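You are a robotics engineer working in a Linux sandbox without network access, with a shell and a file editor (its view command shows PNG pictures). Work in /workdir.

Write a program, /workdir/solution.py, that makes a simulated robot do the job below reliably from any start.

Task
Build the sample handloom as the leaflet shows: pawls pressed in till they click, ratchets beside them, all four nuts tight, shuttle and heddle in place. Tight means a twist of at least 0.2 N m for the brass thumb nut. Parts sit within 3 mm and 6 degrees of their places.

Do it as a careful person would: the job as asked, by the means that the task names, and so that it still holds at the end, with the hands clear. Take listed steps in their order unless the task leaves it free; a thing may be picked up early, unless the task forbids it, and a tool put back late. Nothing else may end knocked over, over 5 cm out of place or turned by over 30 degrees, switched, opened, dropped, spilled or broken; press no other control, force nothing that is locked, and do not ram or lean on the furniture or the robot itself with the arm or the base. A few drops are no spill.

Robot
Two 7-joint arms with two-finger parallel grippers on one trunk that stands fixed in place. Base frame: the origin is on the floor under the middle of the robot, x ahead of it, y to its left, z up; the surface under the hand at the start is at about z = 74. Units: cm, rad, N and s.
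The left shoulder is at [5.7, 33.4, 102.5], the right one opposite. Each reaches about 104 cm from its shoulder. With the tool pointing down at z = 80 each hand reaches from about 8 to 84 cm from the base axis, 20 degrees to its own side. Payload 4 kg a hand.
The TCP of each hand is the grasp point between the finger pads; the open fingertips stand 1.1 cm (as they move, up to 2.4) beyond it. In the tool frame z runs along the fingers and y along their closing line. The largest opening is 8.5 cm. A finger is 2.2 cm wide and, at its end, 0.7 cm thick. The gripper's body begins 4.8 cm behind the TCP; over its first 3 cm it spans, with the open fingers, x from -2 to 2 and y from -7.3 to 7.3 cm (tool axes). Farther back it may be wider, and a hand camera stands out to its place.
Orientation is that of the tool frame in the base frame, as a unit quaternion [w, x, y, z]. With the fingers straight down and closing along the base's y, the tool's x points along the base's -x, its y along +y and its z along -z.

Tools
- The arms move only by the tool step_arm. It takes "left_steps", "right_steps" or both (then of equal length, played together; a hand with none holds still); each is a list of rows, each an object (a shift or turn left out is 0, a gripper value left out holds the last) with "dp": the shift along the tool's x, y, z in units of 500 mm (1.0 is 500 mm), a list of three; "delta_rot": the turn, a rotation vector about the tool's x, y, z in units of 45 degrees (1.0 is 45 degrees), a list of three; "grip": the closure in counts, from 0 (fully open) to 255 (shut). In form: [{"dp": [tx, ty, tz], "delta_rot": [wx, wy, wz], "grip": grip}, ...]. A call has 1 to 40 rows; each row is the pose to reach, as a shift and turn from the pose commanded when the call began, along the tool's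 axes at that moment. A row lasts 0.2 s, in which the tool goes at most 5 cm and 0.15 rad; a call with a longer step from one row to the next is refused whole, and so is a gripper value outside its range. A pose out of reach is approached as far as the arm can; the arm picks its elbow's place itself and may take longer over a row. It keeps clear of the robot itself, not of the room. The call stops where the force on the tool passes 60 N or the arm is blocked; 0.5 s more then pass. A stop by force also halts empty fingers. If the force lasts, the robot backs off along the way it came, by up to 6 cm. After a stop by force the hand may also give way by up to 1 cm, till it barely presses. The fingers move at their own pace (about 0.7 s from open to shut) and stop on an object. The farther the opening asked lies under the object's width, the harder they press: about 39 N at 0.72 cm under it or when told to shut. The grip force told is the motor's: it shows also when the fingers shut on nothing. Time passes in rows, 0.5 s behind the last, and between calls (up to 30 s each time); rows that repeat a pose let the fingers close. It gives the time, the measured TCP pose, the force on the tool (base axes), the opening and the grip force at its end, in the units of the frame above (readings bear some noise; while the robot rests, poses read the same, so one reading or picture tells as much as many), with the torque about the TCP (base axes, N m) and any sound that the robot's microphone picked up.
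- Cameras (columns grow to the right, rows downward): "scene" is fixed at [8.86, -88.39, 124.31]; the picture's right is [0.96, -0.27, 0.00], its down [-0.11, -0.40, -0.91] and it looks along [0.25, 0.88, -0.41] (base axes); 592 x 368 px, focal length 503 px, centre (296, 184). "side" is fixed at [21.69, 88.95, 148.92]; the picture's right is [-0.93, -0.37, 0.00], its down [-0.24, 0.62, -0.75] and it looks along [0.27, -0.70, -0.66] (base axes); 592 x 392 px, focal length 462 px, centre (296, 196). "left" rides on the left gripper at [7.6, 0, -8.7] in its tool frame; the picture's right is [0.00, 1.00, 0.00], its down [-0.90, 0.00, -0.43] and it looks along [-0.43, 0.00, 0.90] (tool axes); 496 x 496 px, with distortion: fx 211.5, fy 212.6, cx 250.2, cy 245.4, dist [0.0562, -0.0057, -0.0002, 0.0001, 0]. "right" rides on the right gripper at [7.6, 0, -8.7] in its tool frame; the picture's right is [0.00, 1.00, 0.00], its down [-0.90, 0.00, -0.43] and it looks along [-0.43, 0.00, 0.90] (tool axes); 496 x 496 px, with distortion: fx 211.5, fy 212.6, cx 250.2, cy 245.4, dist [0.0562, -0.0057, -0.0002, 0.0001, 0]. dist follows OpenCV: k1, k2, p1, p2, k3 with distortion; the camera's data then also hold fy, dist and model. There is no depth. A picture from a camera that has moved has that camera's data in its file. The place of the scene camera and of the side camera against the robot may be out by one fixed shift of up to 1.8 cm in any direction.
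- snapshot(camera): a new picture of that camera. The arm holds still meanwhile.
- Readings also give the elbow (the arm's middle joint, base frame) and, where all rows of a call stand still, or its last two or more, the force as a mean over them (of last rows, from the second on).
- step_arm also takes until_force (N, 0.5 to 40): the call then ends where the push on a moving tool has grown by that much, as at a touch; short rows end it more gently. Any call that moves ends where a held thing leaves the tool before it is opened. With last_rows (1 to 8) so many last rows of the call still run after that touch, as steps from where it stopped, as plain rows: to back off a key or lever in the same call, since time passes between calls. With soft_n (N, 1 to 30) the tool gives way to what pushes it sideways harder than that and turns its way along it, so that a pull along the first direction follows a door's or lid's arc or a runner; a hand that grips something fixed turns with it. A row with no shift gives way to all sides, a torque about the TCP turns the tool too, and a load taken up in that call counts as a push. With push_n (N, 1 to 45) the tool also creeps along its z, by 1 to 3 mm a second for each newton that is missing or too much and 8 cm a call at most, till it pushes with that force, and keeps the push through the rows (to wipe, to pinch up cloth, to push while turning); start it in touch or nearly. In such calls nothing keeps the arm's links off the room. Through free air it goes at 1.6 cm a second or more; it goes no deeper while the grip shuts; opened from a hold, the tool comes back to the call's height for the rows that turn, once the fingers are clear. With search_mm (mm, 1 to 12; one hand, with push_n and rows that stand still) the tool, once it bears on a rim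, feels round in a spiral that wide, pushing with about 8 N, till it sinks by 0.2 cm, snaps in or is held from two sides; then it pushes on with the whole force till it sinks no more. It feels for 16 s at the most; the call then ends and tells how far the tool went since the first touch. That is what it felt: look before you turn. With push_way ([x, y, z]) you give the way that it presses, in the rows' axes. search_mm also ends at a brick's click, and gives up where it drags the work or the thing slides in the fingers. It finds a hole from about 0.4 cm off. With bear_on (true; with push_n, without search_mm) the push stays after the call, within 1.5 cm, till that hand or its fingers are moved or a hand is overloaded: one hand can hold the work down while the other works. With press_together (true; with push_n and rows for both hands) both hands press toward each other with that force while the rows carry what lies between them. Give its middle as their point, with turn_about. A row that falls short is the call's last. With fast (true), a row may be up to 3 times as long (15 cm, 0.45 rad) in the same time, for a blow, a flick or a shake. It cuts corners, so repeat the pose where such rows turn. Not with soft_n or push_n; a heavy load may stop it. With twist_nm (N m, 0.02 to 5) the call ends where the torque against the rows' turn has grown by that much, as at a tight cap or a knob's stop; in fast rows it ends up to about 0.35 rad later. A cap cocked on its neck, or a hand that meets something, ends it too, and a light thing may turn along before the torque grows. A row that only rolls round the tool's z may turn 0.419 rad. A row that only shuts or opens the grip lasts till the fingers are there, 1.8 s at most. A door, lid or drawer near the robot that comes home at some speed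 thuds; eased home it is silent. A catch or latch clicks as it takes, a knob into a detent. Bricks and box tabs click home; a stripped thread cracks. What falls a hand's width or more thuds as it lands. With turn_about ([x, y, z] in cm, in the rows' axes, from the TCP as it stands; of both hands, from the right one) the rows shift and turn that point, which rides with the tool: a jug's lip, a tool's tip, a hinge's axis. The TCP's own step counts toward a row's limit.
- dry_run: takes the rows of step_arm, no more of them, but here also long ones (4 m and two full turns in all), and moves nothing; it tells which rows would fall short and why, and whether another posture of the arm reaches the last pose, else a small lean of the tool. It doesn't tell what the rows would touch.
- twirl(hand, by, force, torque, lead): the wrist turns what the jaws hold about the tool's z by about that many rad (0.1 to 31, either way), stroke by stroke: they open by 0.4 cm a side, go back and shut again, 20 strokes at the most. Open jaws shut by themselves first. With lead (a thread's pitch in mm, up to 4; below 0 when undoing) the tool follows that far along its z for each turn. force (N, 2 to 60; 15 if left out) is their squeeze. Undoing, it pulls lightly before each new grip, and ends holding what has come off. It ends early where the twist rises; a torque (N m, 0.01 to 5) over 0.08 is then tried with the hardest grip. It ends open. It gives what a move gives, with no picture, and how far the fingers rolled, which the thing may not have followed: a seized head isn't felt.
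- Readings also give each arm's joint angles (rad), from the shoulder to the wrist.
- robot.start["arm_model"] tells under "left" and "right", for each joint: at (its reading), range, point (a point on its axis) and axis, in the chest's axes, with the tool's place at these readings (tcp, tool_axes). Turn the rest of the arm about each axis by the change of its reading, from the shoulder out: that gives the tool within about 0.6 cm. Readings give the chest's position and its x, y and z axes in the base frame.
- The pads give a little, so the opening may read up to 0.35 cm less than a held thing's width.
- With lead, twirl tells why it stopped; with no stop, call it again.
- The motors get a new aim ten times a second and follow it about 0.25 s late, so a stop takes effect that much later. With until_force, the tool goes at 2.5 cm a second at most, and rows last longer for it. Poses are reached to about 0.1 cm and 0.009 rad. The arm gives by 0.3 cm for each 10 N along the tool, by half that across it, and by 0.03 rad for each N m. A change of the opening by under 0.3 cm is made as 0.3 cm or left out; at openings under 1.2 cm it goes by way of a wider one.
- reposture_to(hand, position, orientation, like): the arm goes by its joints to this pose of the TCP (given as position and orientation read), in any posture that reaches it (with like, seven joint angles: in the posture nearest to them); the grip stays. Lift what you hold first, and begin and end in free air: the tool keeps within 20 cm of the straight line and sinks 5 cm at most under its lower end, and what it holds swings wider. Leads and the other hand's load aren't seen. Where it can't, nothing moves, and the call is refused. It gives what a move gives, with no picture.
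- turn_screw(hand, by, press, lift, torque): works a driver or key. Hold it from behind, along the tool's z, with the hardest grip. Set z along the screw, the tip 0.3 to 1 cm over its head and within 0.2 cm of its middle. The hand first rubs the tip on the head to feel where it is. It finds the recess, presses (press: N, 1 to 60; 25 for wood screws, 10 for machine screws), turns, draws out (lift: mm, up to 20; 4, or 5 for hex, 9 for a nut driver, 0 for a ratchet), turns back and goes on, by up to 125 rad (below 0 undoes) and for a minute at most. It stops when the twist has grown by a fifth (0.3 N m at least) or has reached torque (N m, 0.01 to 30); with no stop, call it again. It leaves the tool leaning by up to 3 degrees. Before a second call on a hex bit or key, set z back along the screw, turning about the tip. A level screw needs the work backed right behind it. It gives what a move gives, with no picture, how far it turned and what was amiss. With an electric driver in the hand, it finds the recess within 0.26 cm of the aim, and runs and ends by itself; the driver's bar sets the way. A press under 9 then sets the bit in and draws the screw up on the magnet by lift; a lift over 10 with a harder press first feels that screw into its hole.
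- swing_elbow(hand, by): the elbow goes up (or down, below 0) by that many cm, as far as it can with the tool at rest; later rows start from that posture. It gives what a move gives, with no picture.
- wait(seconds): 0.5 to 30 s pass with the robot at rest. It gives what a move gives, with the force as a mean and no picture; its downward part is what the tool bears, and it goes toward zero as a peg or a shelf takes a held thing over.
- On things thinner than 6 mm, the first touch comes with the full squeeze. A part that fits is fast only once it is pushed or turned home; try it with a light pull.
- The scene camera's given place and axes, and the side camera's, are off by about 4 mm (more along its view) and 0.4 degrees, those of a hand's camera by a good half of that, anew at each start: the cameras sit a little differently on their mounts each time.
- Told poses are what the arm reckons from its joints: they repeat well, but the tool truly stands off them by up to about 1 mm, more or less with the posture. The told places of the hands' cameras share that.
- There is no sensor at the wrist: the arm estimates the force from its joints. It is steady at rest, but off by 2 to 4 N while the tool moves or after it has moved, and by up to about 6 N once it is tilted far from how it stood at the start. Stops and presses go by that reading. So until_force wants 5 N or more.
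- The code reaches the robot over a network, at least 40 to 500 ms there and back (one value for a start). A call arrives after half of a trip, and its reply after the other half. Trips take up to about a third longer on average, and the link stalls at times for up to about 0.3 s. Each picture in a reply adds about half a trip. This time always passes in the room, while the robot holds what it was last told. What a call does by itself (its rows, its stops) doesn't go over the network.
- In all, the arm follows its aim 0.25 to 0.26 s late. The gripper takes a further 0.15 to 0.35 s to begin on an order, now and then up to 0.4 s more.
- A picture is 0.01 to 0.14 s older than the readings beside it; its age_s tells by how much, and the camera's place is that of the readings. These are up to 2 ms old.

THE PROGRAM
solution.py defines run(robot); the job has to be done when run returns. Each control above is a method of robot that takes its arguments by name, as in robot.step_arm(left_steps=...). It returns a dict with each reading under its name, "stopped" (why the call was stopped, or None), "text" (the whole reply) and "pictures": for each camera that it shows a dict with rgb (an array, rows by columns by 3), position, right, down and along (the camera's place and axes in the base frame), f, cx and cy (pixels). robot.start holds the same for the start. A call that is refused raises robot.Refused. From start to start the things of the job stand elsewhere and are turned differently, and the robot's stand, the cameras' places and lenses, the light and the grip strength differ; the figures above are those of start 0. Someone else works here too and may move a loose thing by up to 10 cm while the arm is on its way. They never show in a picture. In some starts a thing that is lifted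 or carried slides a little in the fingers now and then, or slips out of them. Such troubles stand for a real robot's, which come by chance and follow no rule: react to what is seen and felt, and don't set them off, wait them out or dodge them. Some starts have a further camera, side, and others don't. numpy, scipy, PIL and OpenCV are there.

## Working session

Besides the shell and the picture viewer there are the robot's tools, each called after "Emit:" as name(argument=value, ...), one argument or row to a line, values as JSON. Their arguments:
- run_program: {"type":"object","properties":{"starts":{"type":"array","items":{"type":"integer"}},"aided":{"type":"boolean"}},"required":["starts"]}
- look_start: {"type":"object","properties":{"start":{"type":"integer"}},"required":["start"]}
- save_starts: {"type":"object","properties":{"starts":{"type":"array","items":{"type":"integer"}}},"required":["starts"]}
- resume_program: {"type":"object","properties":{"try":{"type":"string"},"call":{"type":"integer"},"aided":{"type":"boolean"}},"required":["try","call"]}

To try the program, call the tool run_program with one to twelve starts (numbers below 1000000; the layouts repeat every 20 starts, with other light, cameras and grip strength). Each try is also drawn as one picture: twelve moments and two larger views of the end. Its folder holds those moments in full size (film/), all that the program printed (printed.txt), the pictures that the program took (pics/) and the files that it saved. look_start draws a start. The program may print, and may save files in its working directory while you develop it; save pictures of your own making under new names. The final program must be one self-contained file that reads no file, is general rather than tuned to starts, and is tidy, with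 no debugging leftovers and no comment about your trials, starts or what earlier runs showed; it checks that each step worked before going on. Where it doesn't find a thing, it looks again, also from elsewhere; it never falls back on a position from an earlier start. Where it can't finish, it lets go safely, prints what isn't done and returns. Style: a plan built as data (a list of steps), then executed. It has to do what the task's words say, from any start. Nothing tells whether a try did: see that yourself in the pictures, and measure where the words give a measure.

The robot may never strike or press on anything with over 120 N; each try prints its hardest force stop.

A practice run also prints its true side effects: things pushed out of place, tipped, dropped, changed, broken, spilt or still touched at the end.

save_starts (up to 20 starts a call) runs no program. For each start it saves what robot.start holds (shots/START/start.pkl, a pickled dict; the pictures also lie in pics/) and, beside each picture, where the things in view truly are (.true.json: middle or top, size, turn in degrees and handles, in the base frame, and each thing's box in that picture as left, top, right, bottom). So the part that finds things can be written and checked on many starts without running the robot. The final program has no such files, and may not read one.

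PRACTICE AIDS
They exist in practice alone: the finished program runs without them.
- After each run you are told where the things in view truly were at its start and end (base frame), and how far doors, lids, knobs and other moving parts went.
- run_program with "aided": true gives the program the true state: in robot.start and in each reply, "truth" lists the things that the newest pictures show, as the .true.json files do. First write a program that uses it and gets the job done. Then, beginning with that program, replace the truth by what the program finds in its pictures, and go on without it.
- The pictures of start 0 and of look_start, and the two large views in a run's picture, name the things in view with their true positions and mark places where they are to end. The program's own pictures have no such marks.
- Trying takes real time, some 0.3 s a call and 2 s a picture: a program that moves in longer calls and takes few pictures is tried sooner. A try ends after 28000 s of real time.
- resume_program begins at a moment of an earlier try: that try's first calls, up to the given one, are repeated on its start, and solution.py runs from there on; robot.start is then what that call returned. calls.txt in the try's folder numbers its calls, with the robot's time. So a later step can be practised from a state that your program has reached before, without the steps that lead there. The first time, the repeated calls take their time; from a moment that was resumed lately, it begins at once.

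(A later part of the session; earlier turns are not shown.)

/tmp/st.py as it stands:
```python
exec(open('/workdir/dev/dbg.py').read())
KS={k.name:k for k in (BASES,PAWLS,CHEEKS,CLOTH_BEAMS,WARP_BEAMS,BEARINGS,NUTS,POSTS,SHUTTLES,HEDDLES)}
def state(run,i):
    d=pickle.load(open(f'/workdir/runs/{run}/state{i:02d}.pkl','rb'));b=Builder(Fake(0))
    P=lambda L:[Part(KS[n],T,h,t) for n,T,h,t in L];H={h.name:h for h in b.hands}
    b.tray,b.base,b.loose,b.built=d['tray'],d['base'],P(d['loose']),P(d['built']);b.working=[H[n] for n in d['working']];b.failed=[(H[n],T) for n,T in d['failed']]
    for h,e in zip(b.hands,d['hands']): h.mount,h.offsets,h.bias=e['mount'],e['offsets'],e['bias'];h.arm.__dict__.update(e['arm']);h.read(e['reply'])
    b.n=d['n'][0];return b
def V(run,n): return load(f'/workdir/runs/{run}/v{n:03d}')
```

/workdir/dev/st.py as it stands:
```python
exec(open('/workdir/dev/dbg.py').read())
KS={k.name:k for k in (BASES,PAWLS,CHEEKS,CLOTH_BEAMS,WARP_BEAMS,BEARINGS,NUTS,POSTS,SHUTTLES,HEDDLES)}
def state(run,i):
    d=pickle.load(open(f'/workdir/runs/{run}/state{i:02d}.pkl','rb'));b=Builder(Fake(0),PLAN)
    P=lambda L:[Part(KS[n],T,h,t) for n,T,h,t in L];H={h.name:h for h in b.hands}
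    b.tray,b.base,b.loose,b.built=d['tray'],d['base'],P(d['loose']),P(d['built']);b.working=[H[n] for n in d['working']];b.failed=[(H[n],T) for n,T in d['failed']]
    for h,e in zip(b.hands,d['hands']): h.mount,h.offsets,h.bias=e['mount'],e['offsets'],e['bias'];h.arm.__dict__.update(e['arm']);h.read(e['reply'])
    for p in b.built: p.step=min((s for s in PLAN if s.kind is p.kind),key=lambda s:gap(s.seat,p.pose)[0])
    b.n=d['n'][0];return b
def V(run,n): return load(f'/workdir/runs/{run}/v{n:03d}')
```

```bash
cd /workdir; cat src/d_arm.py src/e_kinds.py; cat dev/drill2.py; cat dev/show.sh
```

```text
# ---------------------------------------------------------------- arms

class Trouble(Exception):
    """A step did not go as meant."""


class Slipped(Trouble):
    """A part has left the fingers before its time."""


class Lost(Trouble):
    """A part is nowhere to be seen."""


class Unfinished(Exception):
    """The job cannot go on."""


DOWN = turn(Y, 180)
CAMERA = shift(7.574, 0, -8.765) @ turn(Z, 90) @ turn(X, -25.48)
WRIST_POINT = (0, 0, -30.95)
WIDE = 8.5


class Kinematics:
    """One arm's joints, from the model that the robot gives."""

    def __init__(self, model, chest, side):
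        self.zero, self.limits = np.array(model["at"]), np.array(model["range"])
        self.points = apply(chest, model["point"])
        self.axes = unit(np.array(model["axis"])) @ chest[:3, :3].T
        self.tool = chest @ frame(model["tcp"], *model["tool_axes"][1:])
        self.side, self.shoulder = side, self.points[1]

    def forward(self, q):
        """The tool's pose and the points and axes of the joints."""
        R, p, points, axes = np.eye(3), np.zeros(3), [], []
        for point, axis, angle in zip(self.points, self.axes, q - self.zero):
            points.append(R @ point + p)
            axes.append(R @ axis)
            R = R @ cv2.Rodrigues(axis * angle)[0]
            p = points[-1] - R @ point
        T = shift(p)
        T[:3, :3] = R
        return T @ self.tool, np.array(points), np.array(axes)

    def solve(self, T, q, rounds=30, elbow=None):
        """The joints nearest to q that reach T, with the third joint held at elbow if that is given."""
        q = np.array(q, float)
        free = np.ones(7)
        if elbow is not None:
            q[2], free[2] = elbow, 0
        for _ in range(rounds):
            now, points, axes = self.forward(q)
            error = np.r_[now[:3, :3] @ cv2.Rodrigues(now[:3, :3].T @ T[:3, :3])[0][:, 0], (T - now)[:3, 3] / 30]
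            if norm(error) < 2e-3:
                return q
            J = np.r_[axes.T, np.cross(axes, now[:3, 3] - points).T / 30] * free
            step = J.T @ np.linalg.solve(J @ J.T + 1e-3 * np.eye(6), error)
            q += step * min(1, 0.6 / norm(step))
            q[3] = max(q[3], 0.1)
        return None

    def margin(self, q):
        """How far the joints are from their limits and from a stretched arm, in rad."""
        return -1 if q is None else min((q - self.limits[:, 0]).min(), (self.limits[:, 1] - q).min(), q[3] - 0.12)

    def spans(self, T):
        """Whether the arm is long enough for a tool pose, and the hand then clear of the other shoulder."""
        ends = apply(T, (WRIST_POINT, (0, 0, 0)))
        apart = norm((ends - self.shoulder * (1, -1, 1))[:, :2], axis=1).min()
        return 26 < norm(ends[0] - self.shoulder) < 73.2 and apart > 30

    def posture(self, T, wanted=0.15):
        """Easy joint angles for a tool pose, elbow up and a little out; None if it is out of reach."""
        if not self.spans(T):
            return None
        wrist = apply(T, WRIST_POINT) - self.shoulder
        bearing = np.arctan2(wrist[1], wrist[0]) * -self.side
        for elbow in (-0.6, -1.1, 0.0, -1.6):
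            q = self.solve(T, (bearing - 0.1, 0.8, elbow, 1.4, 0.4, 1.2, 0.0), elbow=elbow)
            if q is not None:
                q = (q + np.pi) % (2 * np.pi) - np.pi
                if self.margin(q) > wanted:
                    return q
        return None

    def track(self, poses, q):
        """The joints at the end of a path and the least margin on the way."""
        least = 9
        for T in poses:
            q = self.solve(T, q, 10)
            least = min(least, self.margin(q))
            if q is None:
                break
        return q, least


def between(A, B, step_cm, step_deg=7.5):
    """Poses from just after A up to B."""
    distance, angle = gap(A, B)
    count = max(1, int(np.ceil(max(distance / step_cm, angle / step_deg))))
    return [blend(A, B, k / count) for k in range(1, count + 1)]


def lean_of(T):
    """The least turn that takes a tool from straight down to the way it points, as a rotation vector."""
    return unit(np.cross(-Z, T[:3, 2])) * np.radians(tilt_of(-T[:3, 2]))


class Hand:
    """One arm with its gripper and camera, and the latest readings of them."""

    def __init__(self, robot, name):
        self.robot, self.name, self.side = robot, name, 1 if name == "left" else -1
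        start = robot.start
        chest = frame(start["chest position"], *start["chest axes"][1:])
        self.arm = Kinematics(start["arm_model"][name], chest, self.side)
        self.mount = np.eye(4)
        self.offsets, self.bias, self.clicked = [np.zeros(3)], np.zeros(3), False
        self.read(start)

    def read(self, reply):
        """Takes a reply's readings. The position is brought into line with the camera's told place."""
        w, x, y, z = reply[self.name + "_orientation"]
        self.told = shift(reply[self.name + "_position"]) @ spin(Rotation.from_quat([x, y, z, w]).as_rotvec())
        self.pose = shift(np.median(self.offsets[-12:], axis=0) + self.bias) @ self.told
        self.joints = np.array(reply[self.name + "_joint angles"])
        self.opening = reply[self.name + "_grip_width"]
        self.force = np.array(reply[self.name + "_wrist_force"])
        self.clicked |= any(sound in reply.get("text", "").partition("heard")[2] for sound in ("snap", "click"))
        self.reply = reply

    def look(self):
        view = View(self.robot.snapshot(camera=self.name)["pictures"][self.name], self.mount)
        self.offsets.append((view.told @ inv(CAMERA) - self.told)[:3, 3])
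        view.told[:3, 3] += self.bias
        self.pose = view.told @ inv(CAMERA)
        view.blockers = gripper(self.opening).moved(self.pose)
        return view

    def solids(self):
        """The hand and the forearm as they stand."""
        wrist, elbow = apply(self.pose, WRIST_POINT), np.array(self.reply[self.name + "_elbow"])
        forearm = rod(Z, (0, norm(elbow - wrist)), 6).moved(frame(wrist, self.pose[:3, 2], elbow - wrist))
        return (gripper(self.opening) + WRIST).moved(self.pose) + forearm

    def correct(self, step, views):
        """Shifts this arm's reckoning of the room, also in the pictures that it has taken."""
        self.bias = self.bias + step
        for T in [self.pose] + [view.told for view in views]:
            T[:3, 3] += step

    def call(self, control, **arguments):
        try:
            self.read(getattr(self.robot, control)(**arguments))
        except self.robot.Refused as refusal:
            raise Trouble(f"the {self.name} arm refuses a move ({refusal})") from refusal
        return self.reply

    def play(self, poses, opening=None, **options):
        """Takes the tool through the poses, one a row. Returns why it was stopped, or None."""
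        for first in range(0, len(poses), 40):
            rows = [{"dp": list(apply(inv(self.pose), T[:3, 3]) / 50),
                     "delta_rot": list(rotvec_between(self.pose, T) / (np.pi / 4))} for T in poses[first:first + 40]]
            if opening is not None:
                rows[0]["grip"] = int(np.clip(round(255 * (1 - opening / WIDE)), 0, 255))
            self.call("step_arm", **{self.name + "_steps": rows}, **options)
            if self.reply["stopped"] or gap(self.pose, poses[first:first + 40][-1])[0] > 0.8:
                return self.reply["stopped"] or "fell short"
        return None

    def move(self, T, step_cm=4.0, **options):
        return self.play(between(self.pose, T, step_cm), **options)

    def lift(self, rise):
        return self.move(shift(0, 0, rise) @ self.pose, 1.0)

    def draw_back(self, distance):
        return self.move(self.pose @ shift(0, 0, -distance), 1.5)

    def stay(self, rows=1, opening=None, **options):
        return self.play([self.pose] * rows, opening, **options)

    def grip(self, opening):
        self.stay(1, opening)

    def press(self, force, rows=5, **options):
        """Pushes straight down with a force, whichever way the tool points."""
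        self.stay(rows, push_n=force, push_way=list(-self.pose[2, :3]), **options)

    def reposture(self, T, joints):
        x, y, z, w = Rotation.from_matrix(T[:3, :3]).as_quat()
        self.call("reposture_to", hand=self.name, position=list(T[:3, 3]), orientation=[w, x, y, z], like=list(joints))

    def crossing(self, start, goal, joints):
        """A path round the shoulder to the goal, turning the way that the wrist allows."""
        hub = self.arm.shoulder[:2]
        a, b = (complex(*(T[:2, 3] - hub)) for T in (start, goal))
        sweep = np.angle(b / a)
        change = goal[:3, :3] @ start[:3, :3].T
        yaw = np.arctan2(change[1, 0] - change[0, 1], change[0, 0] + change[1, 1])
        by_joints = -self.side * (joints - self.joints)[[0, 2, 4, 6]] @ (1, -0.7, 0.7, 1)
        yaw += 2 * np.pi * round((by_joints - yaw) / (2 * np.pi))
        lean, final = (spin(lean_of(T)) for T in (start, goal))
        level, aim = inv(lean) @ start, inv(final) @ goal
        rest = (spin(-yaw * Z) @ aim @ inv(level))[:2, 0]
        yaw += np.arctan2(rest[1], rest[0])
        length = np.hypot(abs(abs(b) - abs(a)) + abs(sweep) * max(abs(a), abs(b)), goal[2, 3] - start[2, 3])
        count = int(max(length / 4, (abs(yaw) + norm(rotvec_between(lean, final))) / 0.13)) + 1
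        path = []
        for share in np.arange(1, count + 1) / count:
            T = blend(lean, final, share) @ spin(share * yaw * Z) @ level
            point = (abs(a) + share * (abs(b) - abs(a))) * np.exp(1j * (np.angle(a) + share * sweep))
            T[:3, 3] = hub[0] + point.real, hub[1] + point.imag, start[2, 3] + share * (goal[2, 3] - start[2, 3])
            path.append(T)
        return path


# ---------------------------------------------------------------- the kinds of part

@dataclass
class Hold:
    """A way to take a part: the point between the pads, the line they close on, how far the tips may pass it."""
    point: tuple
    axis: np.ndarray
    width: float
    bites: tuple
    cost: float = 0.0


@dataclass(eq=False)
class Kind:
    """Twins are the turns that leave a part as it was, flips those that only leave it looking much the same.

    Rests are the ways it may lie, the right way up first. The core is what has the materials' colours.
    The entry is how far over its seat it first meets the loom.
    """
    name: str
    shape: Shape
    materials: dict
    twins: list
    flips: list
    rests: list
    holds: list
    entry: float = 0.0
    core: Solids = None

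    def __post_init__(self):
        core = self.core or self.shape.solids
        points = np.random.default_rng(0).uniform(self.shape.skin.min(0) - 1.2, self.shape.skin.max(0) + 1.2, (9000, 3))
        distance = core.distance(points)
        self.inside, self.around = points[distance < -0.1][:100], points[(distance > 0.45) & (distance < 1.1)][:160]
        self.outward = unit(np.column_stack([core.distance(self.around + 0.1 * axis) - core.distance(self.around)
                                             for axis in (X, Y, Z)]))
        self.ups = np.array([(rest @ twin)[2, :3] for rest in self.rests for twin in self.twins])
        self.small = self.shape.size < 10

    def tidied(self, T):
        """The same pose, with a round or square part spun so that its frame lies as level as it can."""
        if self.shape is PAWL:
            return min(T @ self.twins, key=lambda twin: abs(twin[2, 1]) - twin[2, 2] + gap(T, twin)[1] / 1000)
        if self.shape is BEAM:
            return frame(T[:3, 3], T[:3, 1], Z - T[2, 1] * T[:3, 1])
        if self.shape is NUT:
            return frame(T[:3, 3], np.cross(Z, T[:3, 2]) if norm(T[:2, 2]) > 0.01 else Y, T[:3, 2])
        return T


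def turns(axis, step):
    return [turn(axis, angle) for angle in range(0, 360, step)]


SAME = [np.eye(4)]
HALF_TURNS = SAME + [turn(axis, 180) for axis in (Z, X, Y)]
ANY_FACE = SAME + [turn(X, 90), turn(X, -90), turn(Y, 90), turn(Y, -90), turn(X, 180)]
LEANS = [T for angle in (45, 25, 65) for T in (turn(X, angle), turn(Y, angle), turn(X, 90) @ turn(Z, angle))]
DARK = {"dark wood": 1, "pale wood": 0.04}

BASES = Kind("base", BASE, {"pale wood": 1, "brass": 0.5}, SAME, HALF_TURNS[:2], SAME,
             [Hold((-9.75, 1, -0.8), X, 5.5, (0.3,))], core=BASE.solids[~BASE.solids.is_rod])
PAWLS = Kind("pawl", PAWL, {"red": 1, "orange": 0.3}, [flip @ T for flip in turns(X, 180) for T in turns(Z, 90)],
             turns(Z, 30)[:3], ANY_FACE[:4:3],
             [Hold((0, 0, 0.4), Y, 1.2, (0.9, 0.3, -0.1)), Hold((0, 0, 1.7), Y, 1.2, (0.9, 0.3, -0.1, -0.4), 1)], 1.1)
CHEEKS = Kind("cheek", CHEEK, {"red wood": 1, "red": 0.8, "orange": 0.6, "dark wood": 0.5, "pale wood": 0.15},
              turns(Z, 180), HALF_TURNS[::2], ANY_FACE[:2],
              [Hold((0, 0, 1.5), Y, 2.0, (1.4, 0.8, 0.3)), Hold((4.6, 0, 0.5), Y, 2.0, (1.2,), 3),
               Hold((7.3, 0, 0.5), Y, 2.0, (1.2,), 6), Hold((11, 0, 0.5), Y, 2.0, (1.2,), 8),
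               Hold((7.3, 0, 0), Z, 5.0, (0.6, 0.1, -0.2), 4), Hold((11.2, 0, 0), Z, 5.0, (0.6, 0.1, -0.2), 6)], 8.2)
CLOTH_BEAMS, WARP_BEAMS = (Kind(name, BEAM, {material: 1}, turns(Y, 10), HALF_TURNS[:2], SAME,
                                [Hold((0, y, 0), X, 3.05, (0.9, 0.5), abs(y + 2)) for y in (-2, -7, 4)], 1.6, rod(Y, 8.4, 1.53))
                           for name, material in (("cloth beam", "green"), ("warp beam", "cream")))
BEARINGS = Kind("bearing block", BEARING, DARK, SAME, HALF_TURNS, ANY_FACE,
                [Hold((-1.5, 0, 0), Y, 2.0, (0.35, 0, -0.15)), Hold((-2.1, 0, 0), Y, 2.0, (0.35, 0), 0.4),
                 Hold((0, 0, 0), Y, 2.0, (0.35, 0, -0.15), 1), Hold((1.6, 0, 0), Y, 2.0, (0.35, 0), 1.5),
                 Hold((0, 0, 0), X, 5.8, (0.35, 0), 3)], 3.2)
NUTS = Kind("thumb nut", NUT, {"brass": 1}, turns(Z, 30),
            turns(X, 180) + [shift(0, 0, 0.5) @ turn(X, 180)] + [turn(axis, 50 * s) for axis in (X, Y) for s in SIDES],
            [turn(Y, angle) for angle in (0, 90, 180, 43)],
            [Hold((0, 0, 0.25), Y, 2.56, (0.55, 0.25, -0.05)), Hold((0, 0, -0.53), Y, 2.56, (0.6,), 3)], 1.8)
POSTS = Kind("heddle block", POST, DARK, SAME, [shift(0, 0, 0.65) @ T @ shift(0, 0, -0.65) for T in HALF_TURNS], ANY_FACE,
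             [Hold((0, 0, 1.1), X, 3.6, (0.6, 0.2, -0.2)), Hold((0, 0, 1.1), Y, 2.0, (0.6, 0.2), 0.7),
              Hold((0, 0, -0.2), X, 3.6, (0.6, 0.2), 1), Hold((0, 0, 0), Z, 5.4, (0.6, 0.2), 2)], 1.3)
SHUTTLES = Kind("shuttle", SHUTTLE, {"orange": 1, "red wood": 0.5, "red": 0.5}, HALF_TURNS,
                SAME + [turn(Y, 35 * s) for s in SIDES], ANY_FACE[:4:3],
                [Hold((0, y, 0), X, 2.6, (0.55, 0.3), y) for y in (0, 4, 7.5, 11.5)] + [Hold((0, 6, 0), Z, 1.25, (0.3,), 8)],
                0.6, box(0.95, 10, 0.5))
HEDDLES = Kind("heddle", HEDDLE, {"grey": 1, "cream": 1, "dark wood": 0.6, "pale wood": 0.15}, HALF_TURNS, SAME, ANY_FACE[:4:3],
               [Hold((0, 0, 3.7), X, 1.2, (0.7,)), Hold((0, 7, 3.7), X, 1.2, (0.7,), 6), Hold((0, 6.5, 3.7), Z, 1.4, (-0.2,), 4)],
               3.4, box(0.5, 10.15, 3))
# practice: small parts let fall once on their way
_play=Hand.play;_D={}
def play(s,poses,opening=None,**o):
    b=_G.get('b');held=b and b.held
    if held and held.trace is not None and s is b.hand and not o and b.to_do:
        if 'rng' not in _D: _D['rng']=np.random.default_rng(int(abs(b.tray[1,3])*1e4))
        name=b.to_do[0].name
        if name not in _D: _D[name]=_D['rng'].uniform(2,48) if _D['rng'].random()<ODDS.get(held.kind.name,0) else 1e9
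        at=s.pose
        for k,T in enumerate(poses):
            _D[name]-=gap(at,T)[0];at=T
            if _D[name]<0 and k<len(poses)-1:
                _D[name]=1e9;DBG('DROP',ypr(T@held.pose))
                _play(s,poses[:k+1]);_play(s,poses[k+1:k+3],held.width+1.2);s.grip(0)
                return 'left the tool'
    return _play(s,poses,opening,**o)
Hand.play=play
ODDS={'pawl':0.7,'bearing block':0.25,'thumb nut':0.4,'heddle block':0.35}
show () 
{ 
    awk "/== state$2/,/== state$3/" runs/*$1/log.txt | sed 's/^    \[\(v[0-9]*\) c[0-9]*\]/\1/' | grep -v '^  ref\|^  bottom\|^time' | cut -c1-${4:-170} | awk '/^v[0-9]+$/{if(!p)printf "%s-",$0; p=$0; next} {if(p)printf "%s ",p; p=""; print}'
}
```

```bash
cd /workdir; for r in 184 186 188 182; do echo "== $r"; cat runs/028_start$r/printed.txt | cut -c1-200 | uniq -c; done
```

```text
== 184
      1 back pawl: a pawl slipped out of the right hand
      1 front pawl: a pawl slipped out of the right hand
      1 back left bearing block: a bearing block slipped out of the left hand
      1 front left bearing block: the bearing block is no longer where it was
      1 A bearing block is no longer where it was.
      1 front right bearing block: a bearing block slipped out of the left hand
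      1 back left nut: a thumb nut slipped out of the right hand
      1 back right nut: a thumb nut slipped out of the right hand
      1 back right nut: no hand can take the thumb nut as it lies
      4 A thumb nut is no longer where it was.
      1 front right nut: no hand can take the thumb nut as it lies
      1 A thumb nut is no longer where it was.
      1 front right nut: no hand can take the thumb nut as it lies
      4 A thumb nut is no longer where it was.
      1 front right nut: the thumb nut is no longer where it was
      4 A thumb nut is no longer where it was.
      1 Stopped: the front right nut could not be put in. Not done: front right nut, left heddle block, right heddle block, shuttle, heddle.
== 186
      1 back left nut: a thumb nut slipped out of the right hand
      2 A thumb nut is no longer where it was.
      1 front right nut: no hand can take the thumb nut as it lies
      3 A thumb nut is no longer where it was.
      2 front right nut: no hand can take the thumb nut as it lies
      2 A thumb nut is no longer where it was.
      1 front right nut: the thumb nut is no longer where it was
      5 A thumb nut is no longer where it was.
      1 Stopped: the front right nut could not be put in. Not done: front right nut, left heddle block, right heddle block, shuttle, heddle.
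== 188
      1 back pawl: a pawl slipped out of the right hand
      9 front pawl: no hand can take the pawl as it lies
      1 Stopped: the front pawl could not be put in. Not done: front pawl, left cheek, right cheek, warp beam, cloth beam, back left bearing block, front left bearing block, back right bearing block, front ri
== 182
      1 front left bearing block: a bearing block slipped out of the left hand
      1 front right bearing block: a bearing block slipped out of the left hand
      1 back left nut: a thumb nut slipped out of the right hand
      1 front left nut: the right arm refuses a move (row 1 steps farther than a row can; nothing moved)
      1 front left nut: a thumb nut slipped out of the right hand
      1 front left nut: a thumb nut slipped out of the left hand
      2 back right nut: a thumb nut slipped out of the right hand
      1 left heddle block: a heddle block slipped out of the left hand
      3 right heddle block: no hand can take the heddle block as it lies
```

```bash
cd /workdir; cat dev/log.py; cat dev/cases.py; cat dev/dbg.py; cat dev/res.sh
```

```text
_n=[0,0];_G={}
_look=Hand.look
def look(s):
    v=_look(s);_n[0]+=1;b=_G.get('b');keep(v,'v%03d'%_n[0],tool=s.pose,hand=s.name,opening=s.opening,truth=_G.get('truth'),base=b and b.base,held=b and b.held and (b.held.kind.name,b.held.pose));print('    [v%03d c%d]'%(_n[0],_n[1]));return v
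Hand.look=look
class Counted:
    def __init__(s,r): s.r=r;s.start=r.start;s.Refused=r.Refused
    def __getattr__(s,k):
        f=getattr(s.r,k)
        def g(**a):
            _n[1]+=1;rep=f(**a);_G['truth']=rep.get('truth')
            if 'heard' in rep['text'] or rep.get('stopped') and not ('until_force' in a or 'push_n' in a or k=='twirl') or 'short' in rep['text']: print('    !c%d'%_n[1],k,brief(rep)[:260])
            return rep
        return g
_K={k.name:k for k in (BASES,PAWLS,CHEEKS,CLOTH_BEAMS,WARP_BEAMS,BEARINGS,NUTS,POSTS,SHUTTLES,HEDDLES)}
def _dump(b,i):
    _G['b']=b
    P=lambda L:[(p.kind.name,p.pose,p.handled,p.troubles) for p in L]
    pickle.dump(dict(i=i,n=list(_n),tray=b.tray,base=b.base,loose=P(b.loose),built=P(b.built),working=[h.name for h in b.working],
        failed=[(h.name,T) for h,T in b.failed],hands=[dict(mount=h.mount,offsets=h.offsets,bias=h.bias,arm=h.arm.__dict__,reply={k:v for k,v in h.reply.items() if k not in('pictures','arm_model','truth')}) for h in b.hands]),open('state%02d.pkl'%i,'wb'))
    print('== state%02d at call %d'%(i,_n[1]))
def _restore(b,d):
    P=lambda L:[Part(_K[n],T,h,t) for n,T,h,t in L];H={h.name:h for h in b.hands}
    b.tray,b.base,b.loose,b.built=d['tray'],d['base'],P(d['loose']),P(d['built'])
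    for p in b.built: p.step=min((s for s in PLAN if s.kind is p.kind),key=lambda s:gap(s.seat,p.pose)[0]);b.to_do.remove(p.step)
    b.working=[H[n] for n in d['working']];b.failed=[(H[n],T) for n,T in d['failed']]
    for h,e in zip(b.hands,d['hands']): h.mount,h.offsets,h.bias=e['mount'],e['offsets'],e['bias'];h.arm.__dict__.update(e['arm']);h.read(e['reply'])
_install=Builder.install
def install(s,step):
    i=PLAN.index(step)
    while i in _G.setdefault('seen',set()): i+=20
    _G['seen'].add(i);_dump(s,i);return _install(s,step)
Builder.install=install
_run=run
RESUME=None
def run(robot):
    if RESUME:
        d=pickle.load(open(RESUME,'rb'));_n[:]=d['n'];c=Counted(robot);c.start=pickle.load(open('/workdir/shots/0/start.pkl','rb'))
        Builder.survey=lambda s:_restore(s,d);Builder.draw_base_near=lambda s:None
        return _run(c)
    _run(Counted(robot))
exec(open('/workdir/dev/st.py').read())
import re
def pose_of(a): 
    T=shift(a[:3]);T[:3,:3]=Rotation.from_euler('ZYX',a[3:6],degrees=True).as_matrix();return T
def cases(pat,what='take'):
    "yields run, state no, kind, view numbers (since the move before), pose"
    for d in sorted(_g.glob('/workdir/runs/'+pat)):
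        f=d+'/log.txt' if os.path.exists(d+'/log.txt') else d+'/printed.txt';R=d.split('/')[-1];i=None;vs=[]
        for l in open(f):
            if l.startswith('== state'): i=int(l[8:10]);vs=[]
            elif l.startswith('    [v'): vs.append(int(l[6:9]))
            elif l.startswith('examined'): kind=KS[l[9:l.index('[')-1]]
            elif l.startswith('  '+what) and i is not None:
                yield R,i,kind,list(vs),pose_of(np.array(l[l.index('[')+1:l.index(']')].split(),float))
import glob as _g, pickle, sys, os, time, resource
for _f in sorted(_g.glob(os.environ.get('SRC','/workdir/src')+'/[a-y]_*.py')): exec(compile(open(_f).read(),_f,'exec'))
np.set_printoptions(precision=3,suppress=True,linewidth=170)
CAMT=frame([7.6,0,-8.7],[-0.9022,0,-0.4313],[-0.4313,0,0.9022])
def oldview(f,mount=None,opening=8.52):
    pic=pickle.load(open(f+'.pkl','rb'))['pic']; v=View(pic,mount)
    v.blockers=(gripper(opening)).moved(v.told@inv(CAMT)); v.name=f.split('/')[-1]; return v
def draw(view,items,others=Solids(),sc=3,crop=True,size=None,reach=2):
    im=cv2.resize(view.rgb[...,::-1],None,fx=sc,fy=sc,interpolation=cv2.INTER_CUBIC); allp=[]
    for shape,T in items:
        e=match_edges(view,shape,T,others,reach); allp.append(view.project(apply(T,shape.skin)))
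        for p,m,s in zip(e.pixels,e.misses,e.strengths):
            c=(0,255,0) if s*np.exp(-0.5*(m/0.8)**2)>0.5 else (255,255,0)
            cv2.circle(im,tuple(np.round(((p+0.5)*sc-0.5)*16).astype(int)),14,c,-1,cv2.LINE_AA,4)
    if crop and allp:
        a=np.concatenate(allp); lo=np.clip(a.min(0)-12,0,480);hi=np.clip(a.max(0)+12,16,496)
        im=im[int(lo[1]*sc):int(hi[1]*sc),int(lo[0]*sc):int(hi[0]*sc)]
    im=cv2.rotate(im,cv2.ROTATE_180)
    if size:
        k=size/max(im.shape[:2]); im=cv2.resize(im,None,fx=k,fy=k,interpolation=cv2.INTER_AREA if k<1 else cv2.INTER_CUBIC)
    return im
def sheet(name,ims,W=1800):
    rows=[];cur=[]
    for im in ims:
        im=im[:,:W]
        if sum(i.shape[1] for i in cur)+im.shape[1]>W: rows.append(cur);cur=[]
        cur.append(im)
    rows.append(cur);out=[]
    for r in rows:
        h=max(i.shape[0] for i in r); a=np.hstack([cv2.copyMakeBorder(i,0,h-len(i),0,0,0) for i in r]); out.append(a)
    w=max(a.shape[1] for a in out)
    cv2.imwrite('/workdir/v/'+name+'.png',np.vstack([cv2.copyMakeBorder(a,0,0,0,w-a.shape[1],0) for a in out]))
def lines(views,shape,T,others=Solids(),reach=3,minn=8,thr=0.05):
    "per straight model edge: how far it should move (part frame)"
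    G={}
    for v in views:
        e=match_edges(v,shape,T,others,reach); P=apply(inv(T),e.points);S=e.slopes@T[:3,:3]
        for p,s,m,w in zip(P,S,e.misses,e.strengths):
            a=np.argmin(abs(s)); 
            if abs(s[a])>0.02*norm(s) or w<0.5 or (shape.solids.is_rod.any() and shape.solids[shape.solids.is_rod].distance(p)[0]<0.01): continue
            k=('xyz'[a],)+tuple(np.round(np.delete(p,a),2)+0.0); G.setdefault(k,[]).append((*np.delete(s,a),m))
    for k in sorted(G):
        A=np.array(G[k])
        if len(A)<minn: continue
        w=np.ones(len(A))
        for _ in range(10):
            N=(A[:,:2].T*w)@A[:,:2]+np.eye(2)*20;x=np.linalg.solve(N,(A[:,:2].T*w)@A[:,2]);r=A[:,2]-A[:,:2]@x;w=1/(1+(r/0.5)**2)
        if (abs(x)>thr).any(): print(k[0],np.array(k[1:]),'->',(np.array(k[1:])+x).round(2),'n',len(A),'sd',np.sqrt(np.diag(inv(N))).round(2),'r %.2f'%np.median(abs(r)))
def ypr(T): return np.r_[T[:3,3],Rotation.from_matrix(T[:3,:3]).as_euler('ZYX',degrees=True)].round(2)
PIC=dict(f=211.5,fy=212.6,cx=250.2,cy=245.4,dist=(0.0562,-0.0057))
def load(f):
    d=pickle.load(open(f if f.endswith('.pkl') else f+'.pkl','rb')); T=d['told']
    v=View(dict(PIC,rgb=cv2.imdecode(d['rgb'],1),position=T[:3,3],down=T[:3,1],along=T[:3,2]),d['mount'],Solids(*d['blockers'])); v.d=d; return v
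def raw(v,sc=1.2,c=None,r=None):
    im=v.rgb[...,::-1]
    if c is not None:
        u=np.round(v.project(np.array(c,float))).astype(int); im=cv2.copyMakeBorder(im,r,r,r,r,0)[u[1]:u[1]+2*r,u[0]:u[0]+2*r]
    return cv2.rotate(cv2.resize(im,None,fx=sc,fy=sc,interpolation=cv2.INTER_CUBIC),cv2.ROTATE_180)
def ortho(view,o,u,v,nu,nv,S=40,g=1):
    a=(np.arange(int(nu*S))+0.5)/S-nu/2;b=nv/2-(np.arange(int(nv*S))+0.5)/S
    A,B=np.meshgrid(a,b);W=np.array(o,float)+A[...,None]*np.array(u,float)+B[...,None]*np.array(v,float)
    uv=view.project(W).astype(np.float32)
    im=cv2.remap(view.rgb,uv[...,0],uv[...,1],cv2.INTER_CUBIC)[...,::-1].copy()
    ks=[k for k in range(-int(nu/2),int(nu/2)+1) if k%g==0];js=[k for k in range(-int(nv/2),int(nv/2)+1) if k%g==0]
    for k in ks:
        x=int((k+nu/2)*S); cv2.putText(im,str(k),(x-6,12),0,0.35,(0,255,255),1)
        for j in js: y=int((nv/2-j)*S); im[max(y-1,0):y+1,max(x-1,0):x+1]=(0,255,0)
    for j in js: cv2.putText(im,str(j),(2,int((nv/2-j)*S)+4),0,0.35,(0,255,255),1)
    return im
def DBG(*a): pass
class Fake:
    def __init__(s,k): s.start=pickle.load(open(f'/workdir/shots/{k}/start.pkl','rb'))
#!/bin/bash
# res.sh RUN NN : build a solution.py that resumes from runs/RUN/stateNN.pkl
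cd /workdir; echo "RESUME='/workdir/runs/$1/state$2.pkl'" > /tmp/res.py; dev/mk.sh dev/log.py /tmp/res.py $3; grep "== state$2" runs/$1/log.txt
```

```bash
cd /workdir; source dev/show.sh; grep -n "== state" runs/028_start184/log.txt | tail -5; show 028_start184 14 99 150 | head -120
```

```text
402:== state09 at call 591
451:== state10 at call 662
511:== state11 at call 740
554:== state12 at call 799
636:== state13 at call 919
```

```bash
cd /workdir; source dev/show.sh; show 028_start188 00 99 170 | head -60; cat dev/st.py; ls runs/028_start188 | head -20
```

```text
== state00 at call 77
v030-v031 examined pawl [47.56 -15.58 77.93 -2.08 1.13 0.38] 0.81 2
move back pawl right True 0.08 [47.6 -15.6 79.88 87.91 -0.38 -178.87] [70.13 -16.42 80.25 89.78 0 -180] (0 0 0.40) 2.60
v032-v032   take right [47.56 -15.58 77.9 87.88 -0.63 1.15] by [0.01 0 -0.03 -0.02 -0.26 0.01] 0.81 0.74 39
  held 1.21 [0.02 0.02 0.02 -0.17 0 -0.32] [-1.1 2.6 2.1]
v033-v033 DROP [64.42 -15.63 89.42 89.35 -0.14 0.22]
    !c91 step_arm time_s: 182.2 | heard: thud
back pawl: a pawl slipped out of the right hand
v034-v036   base [63.11 -2.22 76.4 -0.2] by [-0.02 0.02 0.02] 0.85 1304
v037-v040 found pawl [75.64 -21.55 75.38 -121.77 90 94.35] 0.81
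v041-v043   base [63.14 -2.25 76.4 -0.21] by [0.03 -0.03 0] 0.81 1409
v044-v045 examined pawl [47.6 -9.54 77.97 -1.86 0 0] 0.78 2
move back pawl right True 0.07 [47.6 -9.54 79.92 88.14 0 180] [70.14 -16.43 80.25 89.79 0 -180] (0 0 0.40) 2.60
v046-v046   take right [47.61 -9.55 77.98 88.79 -0.01 0] by [-0.01 -0.01 0.01 0.65 0 0] 0.79 0.75 39
  held 1.21 [-0.03 0.05 -0.05 0.25 -0.17 0] [-1.1 2 -2.2]
v047-v048   base [63.17 -2.2 76.4 -0.12] by [0.04 0.06 0.08] 0.82 319
v049-v049   base [63.11 -2.23 76.4 -0.22] by [-0.07 -0.03 -0.09] 0.79 228
  lowered [0.06 0.08 -0] [-2 2.1 1.3]
    !c135 step_arm time_s: 238.8 | heard: snap
back pawl: done
== state01 at call 137
v050-v051 examined pawl [75.64 -21.54 75.35 -108.11 90 108.52] 0.79 2
front pawl: no hand can take the pawl as it lies
v052-v054   base [63.14 -2.24 76.4 -0.23] by [0.03 -0.02 -0.01] 0.81 1412
v055-v056 examined pawl [75.62 -21.51 75.32 -33.82 90 -177.25] 0.89 2
front pawl: no hand can take the pawl as it lies
v057-v059   base [63.12 -2.23 76.4 -0.22] by [-0.02 0.02 0.01] 0.81 1413
v060-v061 examined pawl [75.63 -21.52 75.28 11.95 90 -131.52] 0.89 2
front pawl: no hand can take the pawl as it lies
v062-v064   base [63.12 -2.24 76.4 -0.23] by [0 -0.01 0] 0.81 1413
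v065-v077 found cloth beam [59.66 -31.64 77.15 89.74 0 -0.12] 0.81
found warp beam [59.7 -23.93 77.18 89.7 0 -0.09] 0.81
found shuttle [64.63 -38.56 76.23 -90.21 0 0.03] 0.77
found pawl [75.72 -21.56 75.28 -166.37 87.06 -130.03] 0.83
found thumb nut [59.89 -47.78 75.57 0 0 0] 0.77
found thumb nut [69.4 -47.7 75.56 0 0 0] 0.82
found thumb nut [54.61 -43.53 75.46 0 0 0] 0.78
found thumb nut [76.35 -46.71 75.49 0 0 0] 0.82
found heddle [64.65 25.4 79.07 89.77 0.09 0.02] 0.83
found cheek [69.94 20.42 77.25 1.75 -0.08 -0.02] 0.68
found cheek [64.62 14.94 77.27 -0.23 -0.1 -0.1] 0.69
found bearing block [63.6 32.15 75.35 -166.48 0 0] 0.80
found bearing block [65.67 36.47 75.34 0.01 0 0] 0.81
found bearing block [53.67 37.68 75.33 -4.08 0 0] 0.81
found bearing block [53.05 30.49 75.36 13.96 0 0] 0.85
found heddle block [83.35 27.76 76.65 -52.86 -0.01 -0.01] 0.77
found heddle block [74.64 30.86 77.6 0.01 0.29 -1.39] 0.72
v078-v079 examined pawl [75.64 -21.53 75.35 -104.77 90 -68.29] 0.79 2
front pawl: no hand can take the pawl as it lies
v080-v082   base [63.12 -2.24 76.4 -0.22] by [0 0 0.01] 0.80 1408
v083-v084 examined pawl [75.62 -21.53 75.29 -32.15 90 4.4] 0.89 2
front pawl: no hand can take the pawl as it lies
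v085-v087   base [63.13 -2.23 76.4 -0.21] by [0.01 0.01 0] 0.81 1410
v088-v089 examined pawl [75.64 -21.53 75.31 -4.1 90 32.46] 0.88 2
front pawl: no hand can take the pawl as it lies
v090-v092   base [63.12 -2.23 76.4 -0.22] by [-0.01 0 0] 0.81 1414
v093-v105 found cloth beam [59.65 -31.64 77.19 89.71 0 -0.1] 0.81
found warp beam [59.67 -23.93 77.22 89.67 0 -0.07] 0.81
found shuttle [64.63 -38.54 76.23 -90.22 0 0.02] 0.77
found pawl [75.72 -21.58 75.39 147.75 90 -175.66] 0.81
exec(open('/workdir/dev/dbg.py').read())
KS={k.name:k for k in (BASES,PAWLS,CHEEKS,CLOTH_BEAMS,WARP_BEAMS,BEARINGS,NUTS,POSTS,SHUTTLES,HEDDLES)}
def state(run,i):
    d=pickle.load(open(f'/workdir/runs/{run}/state{i:02d}.pkl','rb'));b=Builder(Fake(0),PLAN)
    P=lambda L:[Part(KS[n],T,h,t) for n,T,h,t in L];H={h.name:h for h in b.hands}
    b.tray,b.base,b.loose,b.built=d['tray'],d['base'],P(d['loose']),P(d['built']);b.working=[H[n] for n in d['working']];b.failed=[(H[n],T) for n,T in d['failed']]
    for h,e in zip(b.hands,d['hands']): h.mount,h.offsets,h.bias=e['mount'],e['offsets'],e['bias'];h.arm.__dict__.update(e['arm']);h.read(e['reply'])
    for p in b.built: p.step=min((s for s in PLAN if s.kind is p.kind),key=lambda s:gap(s.seat,p.pose)[0])
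    b.n=d['n'][0];return b
def V(run,n): return load(f'/workdir/runs/{run}/v{n:03d}')
calls.txt
film
film.png
log.txt
pics
printed.txt
solution.py
state00.pkl
state01.pkl
v001.pkl
v002.pkl
v003.pkl
v004.pkl
v005.pkl
v006.pkl
v007.pkl
v008.pkl
v009.pkl
v010.pkl
v011.pkl
```

```bash
cd /workdir; source dev/show.sh; show 028_start184 12 99 150 | head -130
```

```text
== state12 at call 799
v244-v245 examined thumb nut [60.6 -30.28 74.66 0 0 0] 0.80 2
move back right nut right True 4.02 [60.6 -30.58 77.04 0 0 -170] [51.5 -14.17 86.01 0.14 0 180] (0 0 0.25) 3.36
v246-v246   take right [60.58 -30.26 74.71 -0.01 0 0] by [-0.02 0.02 0.05 -0.01 0 0] 0.79 0.80 75
  held 2.80 [0.03 -0.02 -0.05 0.2 0.24 -0.25] [-0.6 -4.9 1.6]
v247-v247 DROP [60.61 -30.17 81.72 -0.21 0.01 9.82]
back right nut: a thumb nut slipped out of the right hand
v248-v250   base [44.28 -2.67 76.4 -0.01] by [0.01 0.02 -0.15] 0.72 3564
v251-v254 found thumb nut [60.6 -29.08 74.36 0 0 0] 0.75
v255-v257   base [44.31 -2.68 76.4 -0.04] by [0.03 -0.01 -0.03] 0.73 3689
  confirm bearing block [-0.59 -0.01 -1.07] [-0.03 0.05 0.02] 0.82 135
  confirm bearing block [0.6 -0.42 -0.14] [-0.03 0.02 0.07] 0.76 265
v258-v259 examined thumb nut [51.8 49.41 76.08 2.52 67.56 180] 0.44 2
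v260-v260 examined thumb nut [51.8 49.48 76.13 0.71 64.65 180] 0.36 3
found thumb nut [52.19 47.32 75.43 15.64 79.26 180] 0.52
back right nut: no hand can take the thumb nut as it lies
v261-v263   base [44.36 -2.68 76.4 0.06] by [0.05 0.01 0.1] 0.67 3163
  confirm bearing block [-0.24 -0.75 -1.89] [-0.06 -0.04 -0.13] 0.69 49
  confirm bearing block [1 -0.35 1.98] [-0.06 0.05 0] 0.72 92
v264-v265 examined thumb nut [60.62 -28.98 74.69 0 0 0] 0.81 2
move back right nut right False 8.74 [60.91 -30.19 77.04 90 -30 -170] [41.23 -29.92 77.98 89.62 -30 -180] (0 0 0.25) 3.96
v266-v266   take right [60.59 -28.97 74.73 90 0 0] by [0.01 0.03 0.05 0 0 0] 0.79 0.80 64
  held 2.59 [0.06 -0.02 0.03 -0.18 0.19 0.04] [1.5 -4.2 1.3]
v267-v268   in hand ([0 0 0] 0.74) 39
  lowered [-0.01 0.03 -0.05] [0.6 -0.4 0.3]
v269-v270 examined thumb nut [41.26 -28.68 75.49 0 0 0] 0.72 2
move back right nut right True 0.07 [41.26 -28.68 77.6 60 0 180] [51.57 -14.17 85.71 60.06 0 180] (0 0 0.25) 3.96
v271-v271   take right [41.25 -28.67 75.44 60 0 0] by [0.01 0.01 -0.05 0 0 0] 0.73 0.75 75
  held 2.72 [0.06 0.02 -0.07 0.25 0.06 0.1] [0.7 -2 0.1]
v272-v273   in hand ([0 0 0] 0.83) 53
  base [44.41 -2.58 76.4 0.01] by [0.05 0.09 -0.05] 0.68 680
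  lowered [-0.01 -0.05 -0.19] [0.1 -4.5 3.8]
v274-v274   base [44.44 -2.59 76.4 0.13] by [0.04 -0.01 0.11] 0.69 673
v275-v275   base [44.46 -2.55 76.4 0.02] by [0.01 0.04 -0.1] 0.70 564
  confirm thumb nut [0 0.57 -0.61] [-0.06 -0.03 -0.04] 0.83 150
v276-v276   base [44.47 -2.59 76.4 -0.02] by [0.01 -0.04 -0.04] 0.66 740
  twirled [-0.1 -0.05 -0.31] [1.8 -2.1 0.7] time_s: 2029.5 | fingers rolled: 17.279 | strokes: 6
  twirled [0.01 -0.01 -0.24] [2.9 -3.7 -1.1] time_s: 2089.6 | fingers rolled: 12.566 | strokes: 5
  twirled [0.04 -0.03 -0.13] [0.3 -4.2 0.1] time_s: 2149.8 | fingers rolled: 8.098 | strokes: 6 | stopped: the twist at the wrist rose to the torque a
v277-v277   base [44.44 -2.62 76.4 -0.02] by [-0.03 -0.04 -0.01] 0.69 771
v278-v278   base [44.41 -2.65 76.4 -0.03] by [-0.04 -0.02 -0.01] 0.70 752
  confirm thumb nut [0 -0.2 1.21] [-0.02 0.01 -0.03] 0.71 139
back right nut: done
== state13 at call 919
v279-v280 examined thumb nut [51.11 47.5 75.27 -159.42 63.71 -180] 0.40 2
v281-v281 examined thumb nut [51.83 47.15 75.22 -156.24 57.44 -180] 0.33 3
A thumb nut is no longer where it was.
v282-v285 found thumb nut [50.26 47.13 75.39 -166.78 90 0] 0.46
v286-v287 examined thumb nut [49.89 47.31 76.43 176 90 -180] 0.37 2
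v288-v288 examined thumb nut [50.18 47.27 75.43 -172.91 90 0] 0.34 3
A thumb nut is no longer where it was.
v289-v292 found thumb nut [51.84 48.46 75.09 11.44 78.98 180] 0.55
v293-v294 examined thumb nut [52.02 48 75.36 14.33 75.13 180] 0.55 2
v295-v295 examined thumb nut [51.76 48.63 75.71 15.52 74.14 180] 0.43 3
A thumb nut is no longer where it was.
v296-v299 found thumb nut [51.04 52.29 75.61 -180 0 180] 0.46
v300-v301 examined thumb nut [51.15 52.22 75.86 -177.38 53.73 -180] 0.37 2
v302-v302 examined thumb nut [51.15 52.22 75.78 178.15 52.2 -180] 0.33 3
found thumb nut [50.29 47.12 74.68 -165.06 90 0] 0.48
A thumb nut is no longer where it was.
v303-v304 examined thumb nut [50.11 46.77 75.2 -161.07 74.83 0] 0.40 2
v305-v305 examined thumb nut [49.81 47.66 75.14 -161.74 90 -180] 0.32 3
found thumb nut [52.01 45.73 74.74 18.45 86.69 0] 0.58
front right nut: no hand can take the thumb nut as it lies
v306-v308   base [44.4 -2.65 76.4 0.11] by [0 0 0.14] 0.70 3080
  confirm bearing block [-0.31 -1.52 -2.49] [-0.08 -0.04 -0.07] 0.82 44
v309-v310 examined thumb nut [51.99 45.9 74.72 19.27 85.38 0] 0.58 2
v311-v311 examined thumb nut [52.1 45.92 74.9 16.93 73.56 0] 0.49 3
A thumb nut is no longer where it was.
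v312-v315 found thumb nut [51.84 46.03 74.63 19.56 90 0] 0.52
v316-v317 examined thumb nut [51.9 45.99 74.62 19.4 87.6 0] 0.63 2
v318-v318 examined thumb nut [51.86 46.01 74.77 19.63 90 0] 0.58 3
  shove left [51.08 49.2 76.75 -90 0 -160] [-0 -5 0]
  shoved [0.03 -5.05 -0.01]
front right nut: no hand can take the thumb nut as it lies
v319-v321   base [44.39 -2.65 76.4 0.16] by [-0.01 0 0.06] 0.70 3083
  confirm bearing block [-0.22 -1.7 -2.2] [-0.09 -0.03 -0.1] 0.77 52
v322-v323 examined thumb nut [52.01 41.09 75.25 -149.96 77.25 0] 0.38 2
v324-v324 examined thumb nut [51.67 40.63 75.62 -96.64 73.26 -180] 0.35 3
A thumb nut is no longer where it was.
v325-v328 found thumb nut [53.69 40.66 75.25 33.02 80.72 180] 0.52
v329-v330 examined thumb nut [53.58 40.66 75.7 -151.69 90 0] 0.28 2
v331-v331 examined thumb nut [53.74 40.59 75.02 -146.62 90 0] 0.38 3
found thumb nut [50.41 46.33 75.83 -168.64 90 -180] 0.48
A thumb nut is no longer where it was.
v332-v333 examined thumb nut [50.76 46.33 76.18 -168.94 90 0] 0.48 2
v334-v334 examined thumb nut [50.76 46.25 75.85 9.18 90 180] 0.39 3
found thumb nut [56.67 40.49 75.26 68.46 90 0] 0.42
A thumb nut is no longer where it was.
v335-v336 examined thumb nut [56.15 39.66 75.95 -103.95 75.4 -180] 0.52 2
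v337-v337 examined thumb nut [56.45 39.49 75.59 -103.76 75.29 180] 0.50 3
found thumb nut [50.27 44.29 75.43 -166.29 90 180] 0.51
A thumb nut is no longer where it was.
v338-v339 examined thumb nut [50.12 44.28 74.93 -163.57 79.35 180] 0.43 2
v340-v340 examined thumb nut [49.91 44.94 75.01 -158.93 79.51 0] 0.39 3
found thumb nut [50.02 44.26 74.71 -172.98 89.81 -180] 0.43
move front right nut left False 19.93 [50.28 44.29 76.56 -172.98 -0.19 180] [39.98 -28.66 77.96 -173.37 0 180] (0 0 0.25) 3.96
v341-v341   take left [50.05 44.21 74.62 -173.92 89.81 -180] by [0.09 -0.05 0.02 0 0 0.94] 0.39 0.25 92
front right nut: the thumb nut is no longer where it was
v342-v344   base [44.39 -2.68 76.4 0.12] by [0.01 -0.02 -0.04] 0.71 2917
  confirm bearing block [0.3 0.52 -1.94] [-0.1 -0.02 -0.07] 0.80 67
v345-v357 found shuttle [44.46 -38.54 76.34 89.77 0 -0.01] 0.61
found thumb nut [56.66 41.23 75.15 62.99 51.31 180] 0.52
found heddle [44.43 25.47 79.1 90.12 0.01 -0.07] 0.84
found heddle block [38.6 17.29 77.43 -151.11 0.03 -0.01] 0.78
found heddle block [61.73 26.59 76.61 -54.45 0 0.02] 0.81
v358-v359 examined thumb nut [56.3 41.05 74.98 -121.07 59.04 -180] 0.35 2
v360-v360 examined thumb nut [56.14 40.65 75.28 -110.52 65.88 180] 0.42 3
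found thumb nut [51.54 45.45 75.46 -175.4 84 0] 0.53
A thumb nut is no longer where it was.
v361-v362 examined thumb nut [51.53 45.53 75.36 -171.77 68.84 0] 0.49 2
v363-v363 examined thumb nut [51.18 44.76 75.33 17.14 89.99 0] 0.40 3
A thumb nut is no longer where it was.
v364-v367 found thumb nut [49.93 49.65 74.91 -0.47 90 180] 0.51
v368-v369 examined thumb nut [49.41 49.73 75.33 -0.19 90 0] 0.36 2
v370-v370 examined thumb nut [49.93 50.28 75.39 5.77 90 -180] 0.28 3
A thumb nut is no longer where it was.
v371-v374 found thumb nut [50.16 44.33 75.2 -166 90 180] 0.53
v375-v376 examined thumb nut [50.03 44.22 75.11 -174.74 82.9 -180] 0.47 2
v377-v377 examined thumb nut [49.98 44.3 74.73 -170.94 86.58 180] 0.47 3
A thumb nut is no longer where it was.
v378-v381 found thumb nut [53.91 40.27 75.09 -143.87 84.2 0] 0.64
Stopped: the front right nut could not be put in. Not done: front right nut, left heddle block, right heddle block, shuttle, heddle.
```

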